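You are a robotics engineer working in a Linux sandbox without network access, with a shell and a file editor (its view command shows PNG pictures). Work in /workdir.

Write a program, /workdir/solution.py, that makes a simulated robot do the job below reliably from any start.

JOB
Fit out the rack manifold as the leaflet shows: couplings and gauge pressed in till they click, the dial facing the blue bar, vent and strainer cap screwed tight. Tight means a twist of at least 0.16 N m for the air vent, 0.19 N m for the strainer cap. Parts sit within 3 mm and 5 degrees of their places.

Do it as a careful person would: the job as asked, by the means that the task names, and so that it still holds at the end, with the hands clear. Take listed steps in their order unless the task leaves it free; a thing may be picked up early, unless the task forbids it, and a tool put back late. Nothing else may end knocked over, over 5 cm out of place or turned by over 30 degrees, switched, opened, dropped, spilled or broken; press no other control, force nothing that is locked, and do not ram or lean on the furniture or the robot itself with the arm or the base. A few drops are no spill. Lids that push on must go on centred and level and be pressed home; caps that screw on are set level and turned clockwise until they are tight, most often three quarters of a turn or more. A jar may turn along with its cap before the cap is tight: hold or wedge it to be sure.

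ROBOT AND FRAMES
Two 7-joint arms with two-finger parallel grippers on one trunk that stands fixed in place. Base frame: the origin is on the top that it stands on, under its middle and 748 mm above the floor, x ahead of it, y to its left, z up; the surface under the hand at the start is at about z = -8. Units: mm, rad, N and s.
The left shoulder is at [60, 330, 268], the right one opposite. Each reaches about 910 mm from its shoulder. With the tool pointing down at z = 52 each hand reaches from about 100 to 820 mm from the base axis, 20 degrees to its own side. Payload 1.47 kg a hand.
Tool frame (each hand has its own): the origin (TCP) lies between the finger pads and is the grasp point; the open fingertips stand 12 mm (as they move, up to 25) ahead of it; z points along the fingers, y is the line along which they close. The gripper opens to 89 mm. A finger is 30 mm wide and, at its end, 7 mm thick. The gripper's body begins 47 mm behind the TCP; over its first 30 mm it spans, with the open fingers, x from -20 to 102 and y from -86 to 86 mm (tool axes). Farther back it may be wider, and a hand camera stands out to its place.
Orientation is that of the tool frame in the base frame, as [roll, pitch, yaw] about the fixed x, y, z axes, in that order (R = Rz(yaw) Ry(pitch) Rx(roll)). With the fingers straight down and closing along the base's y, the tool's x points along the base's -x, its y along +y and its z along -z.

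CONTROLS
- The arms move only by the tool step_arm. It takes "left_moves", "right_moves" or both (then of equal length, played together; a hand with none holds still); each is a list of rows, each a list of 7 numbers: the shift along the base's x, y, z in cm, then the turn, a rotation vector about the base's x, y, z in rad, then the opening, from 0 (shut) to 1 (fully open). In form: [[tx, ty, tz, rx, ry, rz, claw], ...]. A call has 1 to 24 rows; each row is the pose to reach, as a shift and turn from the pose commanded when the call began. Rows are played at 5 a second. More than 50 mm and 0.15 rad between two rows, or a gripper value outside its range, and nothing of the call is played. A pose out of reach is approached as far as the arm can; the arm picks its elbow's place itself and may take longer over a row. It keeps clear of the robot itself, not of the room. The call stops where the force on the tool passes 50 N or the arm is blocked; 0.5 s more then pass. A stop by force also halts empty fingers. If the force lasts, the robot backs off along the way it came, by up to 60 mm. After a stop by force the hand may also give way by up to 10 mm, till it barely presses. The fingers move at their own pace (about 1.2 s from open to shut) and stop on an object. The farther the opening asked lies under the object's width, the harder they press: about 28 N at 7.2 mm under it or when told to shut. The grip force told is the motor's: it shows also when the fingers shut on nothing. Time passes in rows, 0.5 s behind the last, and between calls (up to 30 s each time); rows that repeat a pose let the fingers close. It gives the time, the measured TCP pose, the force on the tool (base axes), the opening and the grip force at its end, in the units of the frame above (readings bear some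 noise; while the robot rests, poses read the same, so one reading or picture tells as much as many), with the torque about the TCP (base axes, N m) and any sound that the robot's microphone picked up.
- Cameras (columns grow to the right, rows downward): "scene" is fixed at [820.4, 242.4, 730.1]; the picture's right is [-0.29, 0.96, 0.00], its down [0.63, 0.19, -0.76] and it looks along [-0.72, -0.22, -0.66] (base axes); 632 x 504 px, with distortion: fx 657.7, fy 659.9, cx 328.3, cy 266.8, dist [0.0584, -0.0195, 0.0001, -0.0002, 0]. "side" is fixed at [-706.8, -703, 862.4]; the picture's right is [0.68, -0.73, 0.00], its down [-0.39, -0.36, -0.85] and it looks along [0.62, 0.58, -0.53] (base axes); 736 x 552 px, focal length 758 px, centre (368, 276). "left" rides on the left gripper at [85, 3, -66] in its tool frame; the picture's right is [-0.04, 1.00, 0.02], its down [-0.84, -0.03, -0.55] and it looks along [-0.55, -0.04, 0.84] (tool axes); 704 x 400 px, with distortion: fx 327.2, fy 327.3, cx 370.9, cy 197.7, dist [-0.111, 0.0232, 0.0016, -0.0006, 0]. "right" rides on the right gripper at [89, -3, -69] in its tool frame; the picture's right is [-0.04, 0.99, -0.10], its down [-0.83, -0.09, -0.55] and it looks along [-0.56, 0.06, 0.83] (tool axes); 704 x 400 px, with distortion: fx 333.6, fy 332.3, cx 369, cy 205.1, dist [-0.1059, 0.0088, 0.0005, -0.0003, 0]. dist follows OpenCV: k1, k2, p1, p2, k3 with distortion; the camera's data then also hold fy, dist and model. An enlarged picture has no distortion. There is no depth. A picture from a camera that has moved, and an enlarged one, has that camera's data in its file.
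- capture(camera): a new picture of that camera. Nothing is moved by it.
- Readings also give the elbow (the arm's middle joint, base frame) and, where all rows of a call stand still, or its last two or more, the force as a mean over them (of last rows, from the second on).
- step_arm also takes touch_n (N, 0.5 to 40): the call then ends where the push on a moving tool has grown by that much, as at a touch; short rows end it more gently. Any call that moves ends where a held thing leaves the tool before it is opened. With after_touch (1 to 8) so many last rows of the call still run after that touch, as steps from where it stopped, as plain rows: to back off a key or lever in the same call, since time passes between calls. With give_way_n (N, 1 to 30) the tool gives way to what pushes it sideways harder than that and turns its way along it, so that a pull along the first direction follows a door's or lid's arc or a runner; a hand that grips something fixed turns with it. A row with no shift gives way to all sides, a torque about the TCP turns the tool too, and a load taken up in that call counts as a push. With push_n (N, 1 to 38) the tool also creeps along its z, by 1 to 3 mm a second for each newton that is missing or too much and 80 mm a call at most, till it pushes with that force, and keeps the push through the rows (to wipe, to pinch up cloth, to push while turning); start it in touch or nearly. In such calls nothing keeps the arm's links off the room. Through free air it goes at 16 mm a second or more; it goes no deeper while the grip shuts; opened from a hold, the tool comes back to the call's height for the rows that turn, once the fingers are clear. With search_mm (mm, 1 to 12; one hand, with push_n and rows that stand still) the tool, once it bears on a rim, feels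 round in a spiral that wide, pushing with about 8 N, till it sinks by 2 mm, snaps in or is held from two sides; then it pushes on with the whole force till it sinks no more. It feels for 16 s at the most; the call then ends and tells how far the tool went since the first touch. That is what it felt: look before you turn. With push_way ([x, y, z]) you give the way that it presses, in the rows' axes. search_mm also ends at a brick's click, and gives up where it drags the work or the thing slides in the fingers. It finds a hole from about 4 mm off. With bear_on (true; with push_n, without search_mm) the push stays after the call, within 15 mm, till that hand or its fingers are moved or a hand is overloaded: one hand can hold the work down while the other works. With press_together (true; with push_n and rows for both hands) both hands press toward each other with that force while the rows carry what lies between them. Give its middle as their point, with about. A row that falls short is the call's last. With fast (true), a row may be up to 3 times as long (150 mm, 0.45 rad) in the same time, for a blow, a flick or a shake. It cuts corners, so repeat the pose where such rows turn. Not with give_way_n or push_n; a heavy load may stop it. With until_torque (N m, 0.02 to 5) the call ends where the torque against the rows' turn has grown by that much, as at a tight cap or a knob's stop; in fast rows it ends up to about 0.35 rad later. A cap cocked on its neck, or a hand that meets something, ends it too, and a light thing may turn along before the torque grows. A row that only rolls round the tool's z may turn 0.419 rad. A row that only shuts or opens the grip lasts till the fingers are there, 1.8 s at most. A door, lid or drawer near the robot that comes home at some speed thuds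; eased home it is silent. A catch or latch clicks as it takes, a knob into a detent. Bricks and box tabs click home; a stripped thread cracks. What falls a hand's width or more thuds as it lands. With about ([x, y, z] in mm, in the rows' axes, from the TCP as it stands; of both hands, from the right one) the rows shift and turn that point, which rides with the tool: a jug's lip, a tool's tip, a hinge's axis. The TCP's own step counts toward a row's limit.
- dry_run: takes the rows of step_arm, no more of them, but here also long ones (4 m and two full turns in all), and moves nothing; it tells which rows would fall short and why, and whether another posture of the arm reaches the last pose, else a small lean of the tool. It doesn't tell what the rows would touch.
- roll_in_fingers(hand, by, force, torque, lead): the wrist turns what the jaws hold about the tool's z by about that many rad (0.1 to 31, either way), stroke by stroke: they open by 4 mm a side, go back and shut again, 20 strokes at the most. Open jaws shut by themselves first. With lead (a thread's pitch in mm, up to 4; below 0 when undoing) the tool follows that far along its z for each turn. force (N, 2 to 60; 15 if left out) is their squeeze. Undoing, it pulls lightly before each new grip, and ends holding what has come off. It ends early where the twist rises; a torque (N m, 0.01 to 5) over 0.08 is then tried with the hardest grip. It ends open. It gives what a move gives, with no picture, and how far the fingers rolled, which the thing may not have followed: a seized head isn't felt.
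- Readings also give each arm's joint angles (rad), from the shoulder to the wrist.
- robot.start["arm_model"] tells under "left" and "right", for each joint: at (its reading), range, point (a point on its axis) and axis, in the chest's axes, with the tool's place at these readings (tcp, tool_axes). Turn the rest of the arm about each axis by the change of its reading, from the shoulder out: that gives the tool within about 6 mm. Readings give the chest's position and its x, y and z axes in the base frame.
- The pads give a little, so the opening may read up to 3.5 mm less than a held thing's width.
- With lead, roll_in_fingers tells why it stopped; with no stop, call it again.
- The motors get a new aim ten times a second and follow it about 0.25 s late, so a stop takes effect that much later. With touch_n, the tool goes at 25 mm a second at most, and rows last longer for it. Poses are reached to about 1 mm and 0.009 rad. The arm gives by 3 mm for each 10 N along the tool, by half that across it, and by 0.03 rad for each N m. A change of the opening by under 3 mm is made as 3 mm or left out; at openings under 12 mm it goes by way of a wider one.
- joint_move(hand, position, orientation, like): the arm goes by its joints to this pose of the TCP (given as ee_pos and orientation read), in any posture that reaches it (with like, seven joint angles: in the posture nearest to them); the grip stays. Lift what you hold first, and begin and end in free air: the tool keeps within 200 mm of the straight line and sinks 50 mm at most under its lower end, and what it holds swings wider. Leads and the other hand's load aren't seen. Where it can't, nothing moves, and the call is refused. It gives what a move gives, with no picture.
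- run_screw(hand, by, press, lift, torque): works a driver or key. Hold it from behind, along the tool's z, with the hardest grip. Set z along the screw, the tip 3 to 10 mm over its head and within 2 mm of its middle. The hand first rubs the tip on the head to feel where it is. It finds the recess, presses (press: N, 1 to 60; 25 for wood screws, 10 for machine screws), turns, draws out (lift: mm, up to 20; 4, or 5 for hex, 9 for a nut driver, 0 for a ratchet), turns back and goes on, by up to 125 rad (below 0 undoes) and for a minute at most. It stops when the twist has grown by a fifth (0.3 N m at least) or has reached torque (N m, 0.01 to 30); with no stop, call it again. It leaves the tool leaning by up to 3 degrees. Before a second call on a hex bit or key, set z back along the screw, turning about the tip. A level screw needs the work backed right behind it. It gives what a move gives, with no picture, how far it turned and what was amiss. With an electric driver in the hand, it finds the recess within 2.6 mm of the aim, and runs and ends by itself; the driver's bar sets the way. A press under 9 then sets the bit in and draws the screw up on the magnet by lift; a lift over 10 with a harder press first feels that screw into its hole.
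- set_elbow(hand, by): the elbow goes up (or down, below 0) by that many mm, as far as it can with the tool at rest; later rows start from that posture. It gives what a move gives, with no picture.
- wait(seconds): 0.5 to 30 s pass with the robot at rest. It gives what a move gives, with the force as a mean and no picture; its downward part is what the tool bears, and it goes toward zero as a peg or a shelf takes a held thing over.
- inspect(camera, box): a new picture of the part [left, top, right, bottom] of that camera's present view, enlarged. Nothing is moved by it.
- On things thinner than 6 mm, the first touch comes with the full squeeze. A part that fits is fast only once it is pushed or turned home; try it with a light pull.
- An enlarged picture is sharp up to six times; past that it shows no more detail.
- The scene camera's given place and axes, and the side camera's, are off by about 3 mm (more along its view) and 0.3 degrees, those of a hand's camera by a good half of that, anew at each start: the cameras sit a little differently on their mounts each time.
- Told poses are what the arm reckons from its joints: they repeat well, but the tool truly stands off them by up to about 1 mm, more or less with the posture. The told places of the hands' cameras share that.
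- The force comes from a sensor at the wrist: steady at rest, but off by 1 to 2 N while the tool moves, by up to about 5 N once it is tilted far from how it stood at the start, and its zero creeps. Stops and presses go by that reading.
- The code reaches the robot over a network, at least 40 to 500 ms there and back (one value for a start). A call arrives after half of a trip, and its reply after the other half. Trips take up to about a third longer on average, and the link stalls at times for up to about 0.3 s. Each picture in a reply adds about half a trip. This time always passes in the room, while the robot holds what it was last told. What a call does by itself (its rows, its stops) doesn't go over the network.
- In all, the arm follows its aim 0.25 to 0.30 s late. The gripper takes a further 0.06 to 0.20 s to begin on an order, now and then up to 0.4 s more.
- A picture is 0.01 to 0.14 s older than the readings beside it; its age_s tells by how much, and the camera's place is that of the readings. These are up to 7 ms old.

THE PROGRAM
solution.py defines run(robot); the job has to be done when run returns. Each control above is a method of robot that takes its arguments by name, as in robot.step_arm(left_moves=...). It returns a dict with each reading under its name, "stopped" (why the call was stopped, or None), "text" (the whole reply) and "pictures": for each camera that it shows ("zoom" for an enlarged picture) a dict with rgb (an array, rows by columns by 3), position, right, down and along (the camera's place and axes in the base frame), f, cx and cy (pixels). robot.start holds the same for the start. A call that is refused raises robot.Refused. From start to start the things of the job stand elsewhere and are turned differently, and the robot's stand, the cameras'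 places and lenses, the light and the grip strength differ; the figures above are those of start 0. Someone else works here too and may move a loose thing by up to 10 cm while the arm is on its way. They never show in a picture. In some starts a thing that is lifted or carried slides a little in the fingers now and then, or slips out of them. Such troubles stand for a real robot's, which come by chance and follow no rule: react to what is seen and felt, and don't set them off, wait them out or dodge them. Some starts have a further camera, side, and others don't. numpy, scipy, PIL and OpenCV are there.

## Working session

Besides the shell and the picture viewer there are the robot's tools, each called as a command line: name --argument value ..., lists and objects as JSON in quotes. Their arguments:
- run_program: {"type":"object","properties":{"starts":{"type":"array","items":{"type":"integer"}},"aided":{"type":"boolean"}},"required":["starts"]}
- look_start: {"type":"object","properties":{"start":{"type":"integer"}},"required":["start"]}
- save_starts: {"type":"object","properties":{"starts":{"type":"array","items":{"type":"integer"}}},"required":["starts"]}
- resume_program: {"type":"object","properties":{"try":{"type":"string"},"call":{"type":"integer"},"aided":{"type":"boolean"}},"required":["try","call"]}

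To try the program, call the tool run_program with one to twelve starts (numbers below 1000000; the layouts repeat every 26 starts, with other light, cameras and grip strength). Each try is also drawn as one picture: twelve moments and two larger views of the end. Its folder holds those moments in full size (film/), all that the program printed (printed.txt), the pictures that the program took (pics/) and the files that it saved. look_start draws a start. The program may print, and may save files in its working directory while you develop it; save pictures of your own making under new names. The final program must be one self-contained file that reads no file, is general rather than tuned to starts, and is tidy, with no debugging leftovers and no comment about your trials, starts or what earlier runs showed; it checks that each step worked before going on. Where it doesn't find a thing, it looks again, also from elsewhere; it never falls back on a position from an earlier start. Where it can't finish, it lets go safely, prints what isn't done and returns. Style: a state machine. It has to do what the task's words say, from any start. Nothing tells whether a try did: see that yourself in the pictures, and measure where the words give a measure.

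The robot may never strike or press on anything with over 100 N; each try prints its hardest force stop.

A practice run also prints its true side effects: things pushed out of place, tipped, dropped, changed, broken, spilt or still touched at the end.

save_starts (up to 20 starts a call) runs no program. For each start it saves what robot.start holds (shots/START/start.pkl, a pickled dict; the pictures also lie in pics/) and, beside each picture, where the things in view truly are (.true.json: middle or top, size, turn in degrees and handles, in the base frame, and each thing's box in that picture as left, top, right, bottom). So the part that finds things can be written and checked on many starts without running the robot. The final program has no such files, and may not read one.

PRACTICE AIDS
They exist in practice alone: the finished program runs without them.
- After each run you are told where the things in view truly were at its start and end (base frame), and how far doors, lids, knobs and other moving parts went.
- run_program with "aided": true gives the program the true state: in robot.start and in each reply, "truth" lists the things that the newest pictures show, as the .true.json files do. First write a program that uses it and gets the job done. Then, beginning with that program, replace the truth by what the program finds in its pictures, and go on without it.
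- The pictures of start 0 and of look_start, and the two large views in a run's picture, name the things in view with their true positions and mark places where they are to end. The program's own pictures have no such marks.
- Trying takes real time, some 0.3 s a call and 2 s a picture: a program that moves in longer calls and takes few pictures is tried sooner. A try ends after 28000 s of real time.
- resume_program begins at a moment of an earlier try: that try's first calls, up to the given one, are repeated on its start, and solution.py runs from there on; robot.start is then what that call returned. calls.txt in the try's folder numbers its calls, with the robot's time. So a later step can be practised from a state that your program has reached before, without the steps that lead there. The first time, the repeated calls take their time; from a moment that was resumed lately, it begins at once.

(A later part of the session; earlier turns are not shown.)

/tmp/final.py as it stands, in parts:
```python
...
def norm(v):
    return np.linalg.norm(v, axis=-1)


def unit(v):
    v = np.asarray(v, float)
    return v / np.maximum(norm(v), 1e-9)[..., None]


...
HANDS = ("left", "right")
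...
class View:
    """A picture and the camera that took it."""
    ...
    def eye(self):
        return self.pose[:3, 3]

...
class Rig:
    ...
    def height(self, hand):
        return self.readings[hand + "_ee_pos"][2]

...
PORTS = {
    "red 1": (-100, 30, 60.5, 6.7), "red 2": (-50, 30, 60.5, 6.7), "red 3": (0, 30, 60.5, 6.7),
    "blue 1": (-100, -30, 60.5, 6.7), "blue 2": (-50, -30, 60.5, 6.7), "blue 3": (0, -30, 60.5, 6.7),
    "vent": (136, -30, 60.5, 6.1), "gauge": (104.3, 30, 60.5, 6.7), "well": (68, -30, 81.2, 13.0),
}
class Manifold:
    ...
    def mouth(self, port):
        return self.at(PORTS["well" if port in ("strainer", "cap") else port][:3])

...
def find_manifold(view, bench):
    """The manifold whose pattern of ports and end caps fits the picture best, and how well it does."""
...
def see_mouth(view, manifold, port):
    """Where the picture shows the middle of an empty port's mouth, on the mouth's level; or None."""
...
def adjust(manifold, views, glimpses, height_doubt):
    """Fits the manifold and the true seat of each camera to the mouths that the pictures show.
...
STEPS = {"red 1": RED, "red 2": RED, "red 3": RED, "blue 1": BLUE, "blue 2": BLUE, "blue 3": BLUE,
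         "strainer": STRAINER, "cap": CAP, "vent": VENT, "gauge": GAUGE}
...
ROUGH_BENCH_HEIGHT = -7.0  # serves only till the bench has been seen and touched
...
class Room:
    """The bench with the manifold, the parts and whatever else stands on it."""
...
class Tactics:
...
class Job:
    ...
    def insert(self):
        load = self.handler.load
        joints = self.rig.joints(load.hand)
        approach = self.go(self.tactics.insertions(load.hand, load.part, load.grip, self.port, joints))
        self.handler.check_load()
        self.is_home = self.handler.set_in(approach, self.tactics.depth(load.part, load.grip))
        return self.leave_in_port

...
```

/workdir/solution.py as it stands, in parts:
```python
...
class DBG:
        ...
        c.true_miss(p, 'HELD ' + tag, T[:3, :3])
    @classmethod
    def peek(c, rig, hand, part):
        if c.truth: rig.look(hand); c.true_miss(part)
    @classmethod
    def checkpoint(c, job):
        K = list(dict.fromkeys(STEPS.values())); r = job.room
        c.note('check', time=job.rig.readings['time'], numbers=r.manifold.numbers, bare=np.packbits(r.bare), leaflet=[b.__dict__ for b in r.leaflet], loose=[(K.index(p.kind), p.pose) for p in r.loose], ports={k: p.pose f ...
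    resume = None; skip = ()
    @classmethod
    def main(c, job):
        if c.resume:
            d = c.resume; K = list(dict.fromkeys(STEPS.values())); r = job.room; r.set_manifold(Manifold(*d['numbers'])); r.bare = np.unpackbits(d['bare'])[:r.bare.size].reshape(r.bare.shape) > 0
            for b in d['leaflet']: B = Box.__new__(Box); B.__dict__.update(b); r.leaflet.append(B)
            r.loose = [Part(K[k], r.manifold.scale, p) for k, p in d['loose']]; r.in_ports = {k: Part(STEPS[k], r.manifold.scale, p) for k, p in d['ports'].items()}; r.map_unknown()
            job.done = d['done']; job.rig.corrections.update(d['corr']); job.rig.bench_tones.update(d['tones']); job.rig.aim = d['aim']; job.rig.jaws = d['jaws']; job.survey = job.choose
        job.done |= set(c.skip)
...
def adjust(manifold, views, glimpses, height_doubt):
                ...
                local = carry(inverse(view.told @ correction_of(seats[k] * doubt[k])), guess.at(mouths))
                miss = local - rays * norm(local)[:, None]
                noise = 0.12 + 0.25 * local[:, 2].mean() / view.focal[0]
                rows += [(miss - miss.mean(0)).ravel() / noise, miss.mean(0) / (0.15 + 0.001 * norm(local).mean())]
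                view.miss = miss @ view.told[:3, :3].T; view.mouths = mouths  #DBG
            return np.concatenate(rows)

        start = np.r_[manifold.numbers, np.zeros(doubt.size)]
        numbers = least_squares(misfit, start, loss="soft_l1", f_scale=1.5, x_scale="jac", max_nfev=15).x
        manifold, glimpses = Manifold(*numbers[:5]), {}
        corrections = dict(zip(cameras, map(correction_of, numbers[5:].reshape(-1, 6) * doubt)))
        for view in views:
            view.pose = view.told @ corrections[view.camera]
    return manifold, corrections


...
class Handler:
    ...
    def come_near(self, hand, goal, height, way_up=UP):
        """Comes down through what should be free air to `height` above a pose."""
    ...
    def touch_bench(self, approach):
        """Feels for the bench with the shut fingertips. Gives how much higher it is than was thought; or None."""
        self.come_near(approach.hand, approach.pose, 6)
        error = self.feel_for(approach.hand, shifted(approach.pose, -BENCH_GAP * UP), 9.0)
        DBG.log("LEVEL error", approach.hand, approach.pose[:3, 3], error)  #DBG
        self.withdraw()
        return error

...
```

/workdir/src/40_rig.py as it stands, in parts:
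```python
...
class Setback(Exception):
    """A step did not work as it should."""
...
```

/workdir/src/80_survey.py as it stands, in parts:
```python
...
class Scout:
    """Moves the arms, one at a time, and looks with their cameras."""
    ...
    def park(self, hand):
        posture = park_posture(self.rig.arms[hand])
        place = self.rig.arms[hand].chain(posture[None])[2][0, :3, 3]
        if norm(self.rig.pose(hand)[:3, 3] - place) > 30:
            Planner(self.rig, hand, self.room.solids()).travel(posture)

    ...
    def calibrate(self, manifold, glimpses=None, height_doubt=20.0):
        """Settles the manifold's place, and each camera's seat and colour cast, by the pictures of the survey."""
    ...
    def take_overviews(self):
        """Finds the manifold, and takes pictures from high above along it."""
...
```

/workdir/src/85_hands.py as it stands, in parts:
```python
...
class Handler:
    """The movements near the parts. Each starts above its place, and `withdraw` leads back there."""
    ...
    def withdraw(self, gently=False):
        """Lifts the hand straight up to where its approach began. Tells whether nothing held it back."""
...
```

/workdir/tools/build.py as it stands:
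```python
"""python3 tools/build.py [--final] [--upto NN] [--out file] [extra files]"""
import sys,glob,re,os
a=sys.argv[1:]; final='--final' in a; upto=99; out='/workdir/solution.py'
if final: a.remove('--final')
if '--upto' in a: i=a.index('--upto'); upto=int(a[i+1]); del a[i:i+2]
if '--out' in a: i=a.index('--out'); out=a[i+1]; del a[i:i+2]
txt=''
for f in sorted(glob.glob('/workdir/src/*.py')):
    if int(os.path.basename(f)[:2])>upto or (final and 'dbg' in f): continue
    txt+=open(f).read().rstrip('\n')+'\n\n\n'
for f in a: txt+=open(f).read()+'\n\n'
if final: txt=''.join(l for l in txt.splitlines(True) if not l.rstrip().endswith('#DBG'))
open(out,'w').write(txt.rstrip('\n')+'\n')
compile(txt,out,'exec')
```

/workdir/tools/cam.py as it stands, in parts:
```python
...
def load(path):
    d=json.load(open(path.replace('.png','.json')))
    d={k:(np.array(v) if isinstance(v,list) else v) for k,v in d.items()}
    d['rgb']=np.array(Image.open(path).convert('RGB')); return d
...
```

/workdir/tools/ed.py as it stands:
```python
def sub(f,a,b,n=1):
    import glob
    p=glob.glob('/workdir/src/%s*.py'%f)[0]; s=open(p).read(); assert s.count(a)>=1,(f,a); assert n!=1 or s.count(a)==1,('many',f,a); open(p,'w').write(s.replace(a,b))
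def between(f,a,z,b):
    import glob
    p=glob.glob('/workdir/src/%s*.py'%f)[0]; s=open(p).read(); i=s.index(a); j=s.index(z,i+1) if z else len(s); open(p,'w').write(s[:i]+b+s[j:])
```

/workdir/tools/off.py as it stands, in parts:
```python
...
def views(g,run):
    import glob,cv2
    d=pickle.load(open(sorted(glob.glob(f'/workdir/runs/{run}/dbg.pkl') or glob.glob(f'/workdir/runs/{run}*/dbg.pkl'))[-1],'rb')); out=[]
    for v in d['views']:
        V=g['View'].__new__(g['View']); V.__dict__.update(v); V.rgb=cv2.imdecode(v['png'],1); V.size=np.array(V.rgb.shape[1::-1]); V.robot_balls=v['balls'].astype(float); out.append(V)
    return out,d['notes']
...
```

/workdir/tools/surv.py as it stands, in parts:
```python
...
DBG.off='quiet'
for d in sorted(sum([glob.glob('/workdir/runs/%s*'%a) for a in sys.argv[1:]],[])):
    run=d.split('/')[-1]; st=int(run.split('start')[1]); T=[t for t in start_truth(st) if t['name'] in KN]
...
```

View /workdir/v_30046.png

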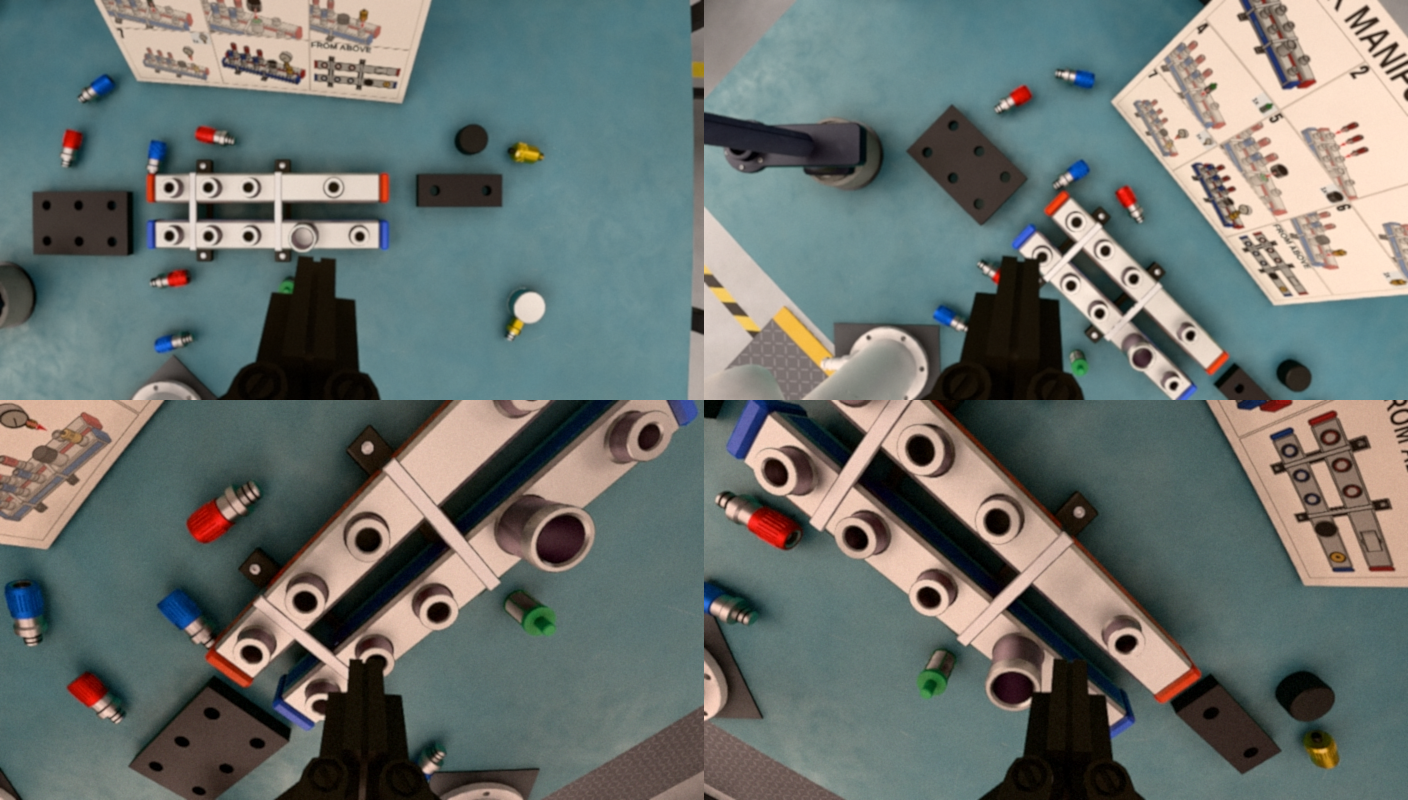

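```bash
cd /workdir && cp -r src bak/src_060 && python3 - <<'E'
import sys; sys.path.insert(0,'tools')
from ed import sub
sub('60','''def correction_of(numbers):''','''def see_mouths(view, manifold):
    """The mouths that a picture shows, by their ports; none if they are too few to be sure of."""
    seen = {port: see_mouth(view, manifold, port) for port in PORTS}
    seen = {port: place for port, place in seen.items() if place is not None}
    return seen if len(seen) >= 3 else {}


def correction_of(numbers):''')
sub('60','''            seen = {port: see_mouth(view, glimpses.get(view, manifold), port) for port in PORTS}
            seen = {port: place for port, place in seen.items() if place is not None}
            if len(seen) >= 3:
''','''            seen = see_mouths(view, glimpses.get(view, manifold))
            if seen:
''')
sub('60','''def fit_circle(points):''','''def surest_guess(guesses):
    """The best of the manifolds that views suggest, and its score. A steep view suffers least from a wrong height."""
    merits = {view: score + 2 * unit(view.eye - guess.mouth("well"))[2] if score > LEAST_SCORE else 0
              for view, (guess, score) in guesses.items()}
    return guesses[max(merits, key=merits.get)]


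def fit_circle(points):''')
sub('60','''"well": (68, -30, 81.2, 13.0),
}
''','''"well": (68, -30, 81.2, 13.0),
}
LEAST_SCORE = 7  # out of 12: one for each small port and each end cap that a picture shows
''')
sub('80','scores[-2] > 7 else','scores[-2] > LEAST_SCORE else')
sub('80','''        rough, score = max(guesses.values(), key=lambda guess: guess[1])
        if score <= 7:''','''        rough, score = surest_guess(guesses)
        if score <= LEAST_SCORE:''')
sub('80','''        best = max(guesses.values(), key=lambda guess: guess[1])[0]
''','''        best = surest_guess(guesses)[0]
''')
sub('80','if score > 7 and norm','if score > LEAST_SCORE and norm')
E
cat > tools/cal.py <<'E'
import sys,glob,json,os,cv2,numpy as np
sys.path.insert(0,'/workdir/tools'); from off import lib
g=lib(); g['DBG'].off=True; g['DBG'].note=classmethod(lambda *a,**k:None); globals().update({k:v for k,v in g.items() if not k.startswith('__')})
for d in sorted(sum((glob.glob('/workdir/runs/%s_*'%r) for r in sys.argv[1:]),[])):
    calls=[l.split()[-1] for l in open(d+'/calls.txt')]
    n=calls[:calls.index('step_arm',3)].count('capture')
    fs=[f for f in sorted(glob.glob(d+'/pics/*.png')) if not os.path.basename(f).startswith('000')][:n]
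    vs=[]
    for f in fs:
        j=json.load(open(f[:-4]+'.json')); j['rgb']=cv2.imread(f)[...,::-1]
        vs.append(View(j,f[:-4].split('_')[-1],np.eye(4)))
    far=[v for v in vs if v.eye[2]>330]
    guesses={v:find_manifold(v,-7.0) for v in far}
    best=surest_guess(guesses)[0]
    gl={v:q for v,(q,s) in guesses.items() if s>7 and norm(q.mouth('vent')-best.mouth('vent'))<25}
    m1,_=adjust(best,far,gl,20.); m2,c=adjust(m1,vs,{},20.)
    print(d[-14:],len(far),len(vs),'good',sum(s>7 for q,s in guesses.values()),'kept',len(gl),'used',sum(bool(see_mouths(v,q)) for v,q in gl.items()),'move %.1f'%max(norm(m1.mouth(p)-m2.mouth(p)) for p in PORTS),'z %.1f'%m2.numbers[2],[sum(bool(see_mouths(v,m2)) for v in vs if v.camera==h) for h in HANDS],flush=True)
E
(python3 tools/cal.py 048 049 050 051 052 > /tmp/c1.txt 2>&1 &) ; python3 tools/cal.py 053 055 057 058 059 > /tmp/c2.txt 2>&1; sleep 45; cat /tmp/c1.txt /tmp/c2.txt > /tmp/c.txt; wc -l /tmp/c.txt; grep "30046\|30020" /tmp/c.txt; echo; sort -k11 -n /tmp/c.txt | tail -8; echo; sort -k9 -n /tmp/c.txt | head -8; awk '{print $14,$15}' /tmp/c.txt | sort | uniq -c
```

```text
110 /tmp/c.txt
055_start30020 8 15 good 5 kept 4 used 3 move 0.9 z -1.8 [5, 7]
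058_start30046 8 16 good 5 kept 4 used 3 move 0.9 z -1.4 [6, 7]

052_start20034 8 16 good 3 kept 3 used 1 move 3.1 z -3.5 [5, 6]
053_start30004 8 16 good 5 kept 5 used 4 move 3.1 z -8.6 [6, 5]
s/049_start281 8 16 good 2 kept 2 used 1 move 3.1 z -6.3 [4, 7]
053_start30005 8 15 good 5 kept 5 used 4 move 3.3 z -9.9 [4, 7]
057_start30028 8 16 good 4 kept 4 used 2 move 3.8 z -6.6 [5, 7]
051_start20018 8 16 good 5 kept 5 used 4 move 3.9 z -8.5 [6, 6]
055_start30023 8 15 good 5 kept 5 used 3 move 3.9 z -1.1 [6, 4]
s/048_start263 8 15 good 5 kept 5 used 3 move 4.1 z -6.9 [4, 7]

052_start20034 8 16 good 3 kept 3 used 1 move 3.1 z -3.5 [5, 6]
s/049_start281 8 16 good 2 kept 2 used 1 move 3.1 z -6.3 [4, 7]
/050_start6287 8 16 good 4 kept 4 used 2 move 0.7 z -7.0 [6, 7]
050_start11292 8 16 good 4 kept 4 used 2 move 1.2 z -9.4 [3, 5]
052_start20029 8 16 good 4 kept 4 used 2 move 2.5 z -3.3 [4, 6]
052_start20039 8 15 good 5 kept 5 used 2 move 2.0 z -1.7 [6, 5]
057_start30028 8 16 good 4 kept 4 used 2 move 3.8 z -6.6 [5, 7]
s/049_start270 8 16 good 4 kept 4 used 2 move 1.3 z -7.4 [6, 6]
      1 [3, 5]
      1 [3, 6]
      1 [3, 7]
      1 [3, 8]
      9 [4, 6]
     16 [4, 7]
      3 [4, 8]
      1 [5, 5]
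     11 [5, 6]
     14 [5, 7]
      5 [5, 8]
      1 [5, 9]
      1 [6, 4]
      6 [6, 5]
      8 [6, 6]
     10 [6, 7]
     10 [6, 8]
      3 [7, 5]
      5 [7, 6]
      2 [8, 5]
      1 [8, 6]
```

```bash
cd /workdir && python3 - <<'E'
import sys; sys.path.insert(0,'tools')
from ed import sub, between
sub('60','''def fit_circle(points):''','''def glimpses_near(manifold, guesses):
    """Those of the manifolds that views suggest that roughly agree with the given one, by their views."""
    return {view: guess for view, (guess, score) in guesses.items()
            if score > LEAST_SCORE and norm(guess.mouth("vent") - manifold.mouth("vent")) < 35}


def fit_circle(points):''')
sub('80','''        """Finds the manifold, and takes pictures from high above along it."""
        room, guesses = self.room, {}
''','''        """Finds the manifold, and takes pictures from high above along it. Gives what each view suggests of it."""
        guesses = {}
''')
sub('80','find_manifold(view, room.bench)','find_manifold(view, ROUGH_BENCH_HEIGHT)',2)
between('80','''        self.calibrate(best, {view''','''
    def survey''','''        self.calibrate(best, glimpses_near(best, guesses))
        return guesses
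''')
sub('80','''        room = self.room
        self.take_overviews()
''','''        room, guesses = self.room, self.take_overviews()
''')
sub('80','''                self.views += [view] if view else []
        self.calibrate(room.manifold)
''','''                if view:
                    guesses[view] = find_manifold(view, ROUGH_BENCH_HEIGHT)
        self.views = list(guesses)
        self.calibrate(room.manifold, glimpses_near(room.manifold, guesses))
        for hand in HANDS:
            if sum(bool(see_mouths(view, room.manifold)) for view in self.views if view.camera == hand) < 2:
                raise Setback(f"the {hand} camera does not show the ports where they were taken to be")
''')
between('90','''        self.room = Room(self.rig)''','''        self.done = set()''','''        self.room = self.scout = self.tactics = self.handler = None  # each survey makes them afresh
''')
sub('90','''    def survey(self):
        for hand in HANDS:
''','''    def survey(self):
        self.room = Room(self.rig)
        self.scout, self.tactics = Scout(self.rig, self.room), Tactics(self.rig, self.room)
        self.handler = Handler(self.rig, self.room, self.scout)
        for hand in HANDS:
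''')
sub('90','''        if not self.port:
            return self.survey if self.attempts[None] < 3 else self.finish
''','''        if not self.port:
            return self.start_over
''')
sub('90','''    def finish(self):''','''    def start_over(self):
        """Takes both hands away after a survey that went wrong."""
        if self.handler.approach:
            self.handler.withdraw()
        self.park_hands()
        return self.survey if self.attempts[None] < 4 else self.finish

    def finish(self):''')
sub('90','''        for hand in HANDS:
            with suppress(NoWay):
                self.scout.park(hand)
        return None
''','''        self.park_hands()
        return None

    def park_hands(self):
        for hand in HANDS:
            with suppress(NoWay):
                self.scout.park(hand)
''')
sub('90','''        for port in STEPS:
            if port not in self.done:
''','''        if not self.port:
            print(f"Not done: survey ({self.setbacks[None]})")
        for port in STEPS:
            if port not in self.done:
''')
E
sed -n 30,84p src/40_rig.py; sed -n '/def first_views/,$p' src/80_survey.py
python3 - <<'E'
s=open('/workdir/tools/cal.py').read()
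s=s[:s.index("    gl={v:q")]+'''    m1,_=adjust(best,far,glimpses_near(best,guesses),20.); old,_=adjust(m1,vs,{},20.)
    guesses.update({v:find_manifold(v,-7.0) for v in vs if v not in guesses})
    out=[]
    for off in ([0,0,0,0,0],[-5,14,-21,0,0.035],[8,-8,15,0,-0.03]):
        for v in vs: v.pose=v.told
        m=Manifold(*m1.numbers+off); m2,c=adjust(m,vs,glimpses_near(m,guesses),20.)
        out+=['%.2f'%max(norm(old.mouth(p)-m2.mouth(p)) for p in PORTS), min(sum(bool(see_mouths(v,m2)) for v in vs if v.camera==h) for h in HANDS)]
    print(d.split('/')[-1],'%.1f'%max(norm(m1.mouth(p)-old.mouth(p)) for p in PORTS),*out,flush=True)
'''
open('/workdir/tools/cal.py','w').write(s)
E
python3 tools/cal.py 048 049 050 051 052 > /tmp/c1.txt 2>&1 & python3 tools/cal.py 053 055 057 058 059 > /tmp/c2.txt 2>&1; wait; cat /tmp/c1.txt /tmp/c2.txt > /tmp/c.txt; wc -l /tmp/c.txt; for k in 2 3 5 7; do echo col $k; sort -k$k -n /tmp/c.txt | tail -3; done; for k in 4 6 8; do sort -k$k -n /tmp/c.txt | head -1; done
```

```text
< truncated: earlier output is in /tmp/bash_jobs.1000/65d630ff46fe/stdout >
usal(f"{control} was refused: {refusal}") from None
        self.readings.update(reply)
        self.clicked |= any(word in str(reply.get("heard")) for word in ("snap", "click"))
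        DBG.call(self, control, arguments, reply)  #DBG
        return reply
    def first_views(self):
        """Pictures in which the manifold may show: from where the cameras stand, then from all around."""
        yield from (self.rig.look(camera) for camera in self.rig.lenses)
        for angle, radius in ((-0.5, 380), (0.5, 380), (0, 600), (-1.0, 600), (1.0, 600), (-1.6, 600), (1.6, 600)):
            view = self.look_down(radius * level(angle), 540)
            if view:
                yield view

    def calibrate(self, manifold, glimpses=None, height_doubt=20.0):
        """Settles the manifold's place, and each camera's seat and colour cast, by the pictures of the survey."""
        rig, views = self.rig, self.views
        manifold, corrections = adjust(manifold, views, glimpses or {}, height_doubt)
        self.room.set_manifold(manifold)
        rig.corrections.update(corrections)
        around_it = manifold.at(lattice([-450, -200], [450, 120], 12, 0)).reshape(-1, 3)
        for camera in corrections:
            rig.bench_tones[camera] = bench_tones([view for view in views if view.camera == camera], around_it)
        for view in views:
            view.bench_tones = rig.bench_tones[view.camera]
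        DBG.log("manifold", manifold.numbers * [1, 1, 1, 57.3, 100], {c: k[:3, 3] for c, k in corrections.items()})  #DBG

    def take_overviews(self):
        """Finds the manifold, and takes pictures from high above along it. Gives what each view suggests of it."""
        guesses = {}
        for view in self.first_views():
            guesses[view] = find_manifold(view, ROUGH_BENCH_HEIGHT)
            scores = sorted(score for _, score in guesses.values())
            if len(scores) >= len(self.rig.lenses) and scores[-1] > (8.5 if scores[-2] > LEAST_SCORE else 10.3):
                break
        rough, score = surest_guess(guesses)
        if score <= LEAST_SCORE:
            raise Setback("the manifold was not found")
        for stop in sorted(rough.at([(u, 0, 0) for u in (-370, -125, 125, 370)]), key=lambda stop: stop[1]):
            view = self.look_down(stop, 540, [HANDS[int(stop[1] < 0)]])
            if view:
                guesses[view] = find_manifold(view, ROUGH_BENCH_HEIGHT)
        for view, (guess, score) in guesses.items(): DBG.log("view", view.camera, score, guess and guess.numbers)  #DBG
        best = surest_guess(guesses)[0]
        self.views = list(guesses)
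        self.calibrate(best, glimpses_near(best, guesses))
        return guesses

    def survey(self):
        """Finds the manifold, the leaflet and the parts, and calibrates the cameras on the manifold's ports."""
        room, guesses = self.room, self.take_overviews()
        for view in self.views:
            if view.camera in HANDS:
                room.map_bench(view, room.cover(view))
        room.find_leaflet()
        room.map_unknown()
        for hand in sorted(HANDS, key=lambda hand: hand != self.views[-1].camera):
            for angle, u in zip(room.manifold.numbers[3] + around(4) + np.pi / 4, (-30, 70, -30, 70)):
                out = level(angle)
                view = self.look_at(room.manifold.at([u, 0, 60]), 230, [UP + lean * out for lean in (0.45, 0.2, 0)],
                                    [hand], [np.cross(out, UP)])
                if view:
                    guesses[view] = find_manifold(view, ROUGH_BENCH_HEIGHT)
        self.views = list(guesses)
        self.calibrate(room.manifold, glimpses_near(room.manifold, guesses))
        for hand in HANDS:
            if sum(bool(see_mouths(view, room.manifold)) for view in self.views if view.camera == hand) < 2:
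                raise Setback(f"the {hand} camera does not show the ports where they were taken to be")
        room.take_in([view for view in self.views if view.camera in HANDS])
Still running in the background as job /tmp/bash_jobs.1000/65d630ff46fe (pid 20315).
```

```bash
cd /workdir; J=/tmp/bash_jobs.1000/65d630ff46fe; for i in $(seq 100); do [ -f $J/rc ] && break; sleep 5; done; wc -l /tmp/c1.txt /tmp/c2.txt; tail -21 $J/stdout
```

```text
  60 /tmp/c1.txt
  50 /tmp/c2.txt
 110 total
        room.take_in([view for view in self.views if view.camera in HANDS])
110 /tmp/c.txt
col 2
051_start20018 3.9 0.00 6 0.43 6 4.98 6
055_start30023 3.9 0.00 4 0.01 4 0.00 4
048_start263 4.1 0.00 4 0.50 4 0.03 4
col 3
053_start30005 3.3 0.02 4 0.06 4 0.00 4
050_start11292 1.2 0.03 3 0.03 3 0.03 3
055_start30015 0.9 0.10 3 0.10 3 0.10 3
col 5
050_start3284 0.4 0.00 6 2.16 6 0.01 6
053_start30010 2.4 0.01 5 3.75 5 0.02 5
057_start30031 1.9 0.00 4 7.54 4 0.07 4
col 7
052_start20032 0.9 0.00 6 0.05 6 0.14 6
050_start6287 0.7 0.00 6 0.19 5 0.19 5
051_start20018 3.9 0.00 6 0.43 6 4.98 6
048_start261 1.0 0.00 3 0.21 3 0.00 3
048_start261 1.0 0.00 3 0.21 3 0.00 3
048_start261 1.0 0.00 3 0.21 3 0.00 3
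```

```bash
cd /workdir && python3 - <<'E'
import sys; sys.path.insert(0,'tools')
from ed import sub
sub('60','max_nfev=15','max_nfev=60')
s=open('tools/cal.py').read().replace("runs/%s_*","runs/%s*"); open('tools/cal.py','w').write(s)
E
time python3 tools/cal.py 057_start30031 053_start30010 050_start3284 051_start20018 058_start30046
python3 tools/build.py && python3 - <<'E'
s=open('/workdir/solution.py').read()
a='''        self.come_near(approach.hand, approach.pose, 6)
'''
assert s.count(a)==1
s=s.replace(a,a+'''        if not getattr(DBG, "once", 0): DBG.once = 1; raise Setback("forced")
''').replace("resume = None; skip = ()","resume = None; skip = ('red 2','red 3','blue 1','blue 2','blue 3','strainer','cap','vent','gauge')")
open('/workdir/solution.py','w').write(s)
E
```

```text
050_start3284 0.4 0.00 6 0.00 6 0.00 6
051_start20018 3.9 0.00 6 0.00 6 0.00 6
053_start30010 2.4 0.01 5 0.01 5 0.01 5
057_start30031 1.9 0.00 4 0.00 4 0.00 4
058_start30046 0.9 0.00 6 0.02 6 0.02 6
real	0m51.272s
user	0m55.925s
sys	0m1.235s
```

resume_program --try "060_start30046" --call 0

```text
refused: call: 1 to 102 in that try
```

resume_program --try "060_start30046" --call 1

```text
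start 30046: the program ran to its end; ended at 378 s after 145 calls; force stops 0; side effects: none; picture: runs/061_start30046/film.png
truly, at the start (base frame, mm): mesh strainer middle [355.0, -315.0, 24.0], turned 60.0 degrees; blue port coupling middle [351.0, 114.0, 10.0], turned 167.0 degrees; blue port coupling middle [166.0, -253.0, 10.0], turned -29.0 degrees; blue port coupling middle [343.0, -35.0, 10.0], turned -146.0 degrees; red port coupling middle [257.0, 78.0, 10.0], turned -149.0 degrees; red port coupling middle [435.0, -79.0, 10.0], turned -58.0 degrees; red port coupling middle [229.0, -180.0, 10.0], turned 145.0 degrees; strainer cap middle [705.0, -353.0, 11.0], turned -141.0 degrees; air vent middle [751.0, -428.0, 12.0], turned -55.0 degrees; push-in gauge middle [572.0, -604.0, 10.0], turned 108.0 degrees; manifold leaflet middle [612.0, -20.0, 129.0], turned -50.0 degrees; thread tape roll middle [421.0, 322.0, 6.0], turned -90.0 degrees
truly, at the end (base frame, mm): mesh strainer middle [355.0, -315.0, 24.0], turned 60.0 degrees; blue port coupling middle [351.0, 114.0, 10.0], turned 167.0 degrees; blue port coupling middle [166.0, -253.0, 10.0], turned -29.0 degrees; blue port coupling middle [343.0, -35.0, 10.0], turned -146.0 degrees; red port coupling middle [346.0, -101.0, 81.0], turned 68.0 degrees; red port coupling middle [435.0, -79.0, 10.0], turned -58.0 degrees; red port coupling middle [229.0, -180.0, 10.0], turned 145.0 degrees; strainer cap middle [705.0, -353.0, 11.0], turned -141.0 degrees; air vent middle [751.0, -428.0, 12.0], turned -55.0 degrees; push-in gauge middle [572.0, -604.0, 10.0], turned 108.0 degrees
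```

```bash
cd /workdir && d=$(ls -d runs/06*_start30046 | tail -1); echo $d; grep "STATE\|SETBACK\|manifold\|LEVEL\|leaflet" $d/log.txt | cut -c1-170; python3 tools/build.py --final && python3 tools/lint.py; grep -c "DBG" solution.py; cp solution.py bak/solution_final_c.py; diff bak/solution_final_b.py solution.py | grep '^>' | head -80
```

```text
runs/061_start30046
[0 0s cpu1 real3] STATE survey None
[19 36s cpu3 real27] manifold [ 400.63 -201.94   -0.39  -44.84  109.5 ] {'left': array([ 0.49, -0.18,  1.05]), 'right': array([ 0.81,  0.98, -1.66]), 'scene': array([ 0.,
[19 36s cpu3 real28] leaflet 416.0 176.0
[40 84s cpu5 real59] manifold [ 400.78 -201.74   -1.75  -44.87  109.56] {'left': array([ 1.12, -0.64,  1.95]), 'right': array([ 1.21,  1.41, -0.67]), 'scene': array([-0.,
[40 84s cpu48 real102] STATE feel_bench None
[43 124s cpu48 real120] SETBACK Setback forced
[43 124s cpu48 real120] STATE recover None
[43 124s cpu48 real120] STATE start_over None
[48 136s cpu48 real127] STATE survey None
[65 164s cpu51 real148] manifold [ 400.5  -202.41   -1.09  -44.85  109.39] {'left': array([ 0.6 , -0.22,  0.59]), 'right': array([ 0.52,  1.29, -0.57]), 'scene': array([0
[65 164s cpu52 real149] leaflet 412.0 176.0
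[86 212s cpu54 real183] manifold [ 400.78 -201.82   -1.62  -44.87  109.53] {'left': array([ 1.18, -0.66,  1.86]), 'right': array([ 1.03,  1.29, -0.65]), 'scene': array([-
[86 212s cpu78 real207] STATE feel_bench None
[90 250s cpu79 real227] LEVEL error right [260.   220.    24.08] 0.31
[104 284s cpu79 real247] LEVEL error left [  80.   -140.     24.08] 0.34
[105 286s cpu80 real249] manifold [ 400.79 -201.82   -1.3   -44.88  109.52] {'left': array([ 1.21, -0.52,  1.59]), 'right': array([ 1.04,  1.45, -0.92]), 'scene': array([
[105 286s cpu95 real264] STATE choose None
[105 286s cpu98 real268] STATE pick red 1
[115 327s cpu100 real292] STATE insert red 1
[136 366s cpu101 real326] STATE leave_in_port red 1
[139 371s cpu101 real329] STATE fasten red 1
[139 371s cpu101 real329] STATE step_done red 1
[139 371s cpu101 real329] STATE choose red 1
[139 371s cpu101 real329] STATE finish red 1
2911 lines
0
> LEAST_SCORE = 7  # out of 12: one for each small port and each end cap that a picture shows
> def surest_guess(guesses):
>     """The best of the manifolds that views suggest, and its score. A steep view suffers least from a wrong height."""
>     merits = {view: score + 2 * unit(view.eye - guess.mouth("well"))[2] if score > LEAST_SCORE else 0
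>               for view, (guess, score) in guesses.items()}
>     return guesses[max(merits, key=merits.get)]
> 
> 
> def glimpses_near(manifold, guesses):
>     """Those of the manifolds that views suggest that roughly agree with the given one, by their views."""
>     return {view: guess for view, (guess, score) in guesses.items()
>             if score > LEAST_SCORE and norm(guess.mouth("vent") - manifold.mouth("vent")) < 35}
> 
> 
> def see_mouths(view, manifold):
>     """The mouths that a picture shows, by their ports; none if they are too few to be sure of."""
>     seen = {port: see_mouth(view, manifold, port) for port in PORTS}
>     seen = {port: place for port, place in seen.items() if place is not None}
>     return seen if len(seen) >= 3 else {}
> 
> 
>             seen = see_mouths(view, glimpses.get(view, manifold))
>             if seen:
>         numbers = least_squares(misfit, start, loss="soft_l1", f_scale=1.5, x_scale="jac", max_nfev=60).x
>         """Finds the manifold, and takes pictures from high above along it. Gives what each view suggests of it."""
>         guesses = {}
>             guesses[view] = find_manifold(view, ROUGH_BENCH_HEIGHT)
>             if len(scores) >= len(self.rig.lenses) and scores[-1] > (8.5 if scores[-2] > LEAST_SCORE else 10.3):
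>         rough, score = surest_guess(guesses)
>         if score <= LEAST_SCORE:
>                 guesses[view] = find_manifold(view, ROUGH_BENCH_HEIGHT)
>         best = surest_guess(guesses)[0]
>         self.calibrate(best, glimpses_near(best, guesses))
>         return guesses
>         room, guesses = self.room, self.take_overviews()
>                 if view:
>                     guesses[view] = find_manifold(view, ROUGH_BENCH_HEIGHT)
>         self.views = list(guesses)
>         self.calibrate(room.manifold, glimpses_near(room.manifold, guesses))
>         for hand in HANDS:
>             if sum(bool(see_mouths(view, room.manifold)) for view in self.views if view.camera == hand) < 2:
>                 raise Setback(f"the {hand} camera does not show the ports where they were taken to be")
>         self.room = self.scout = self.tactics = self.handler = None  # each survey makes them afresh
>         if not self.port:
>             print(f"Not done: survey ({self.setbacks[None]})")
>         self.room = Room(self.rig)
>         self.scout, self.tactics = Scout(self.rig, self.room), Tactics(self.rig, self.room)
>         self.handler = Handler(self.rig, self.room, self.scout)
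>             return self.start_over
>     def start_over(self):
>         """Takes both hands away after a survey that went wrong."""
>         if self.handler.approach:
>             self.handler.withdraw()
>         self.park_hands()
>         return self.survey if self.attempts[None] < 4 else self.finish
> 
>         self.park_hands()
>         return None
> 
>     def park_hands(self):
```

```bash
cd /workdir && python3 - <<'E'
import sys; sys.path.insert(0,'tools')
from ed import sub
sub('90','            return self.start_over\n','            return self.start_over if self.attempts[None] < MOST_SURVEYS else self.finish\n')
sub('90','return self.survey if self.attempts[None] < 4 else self.finish','return self.survey')
sub('90','MOST_ATTEMPTS = 36','MOST_SURVEYS = 4\nMOST_ATTEMPTS = 36')
E
python3 tools/build.py --final && python3 tools/lint.py; grep -c "DBG\|forced" solution.py; awk 'length>120' solution.py; cp solution.py bak/solution_final_c.py
```

```text
2912 lines
0
```

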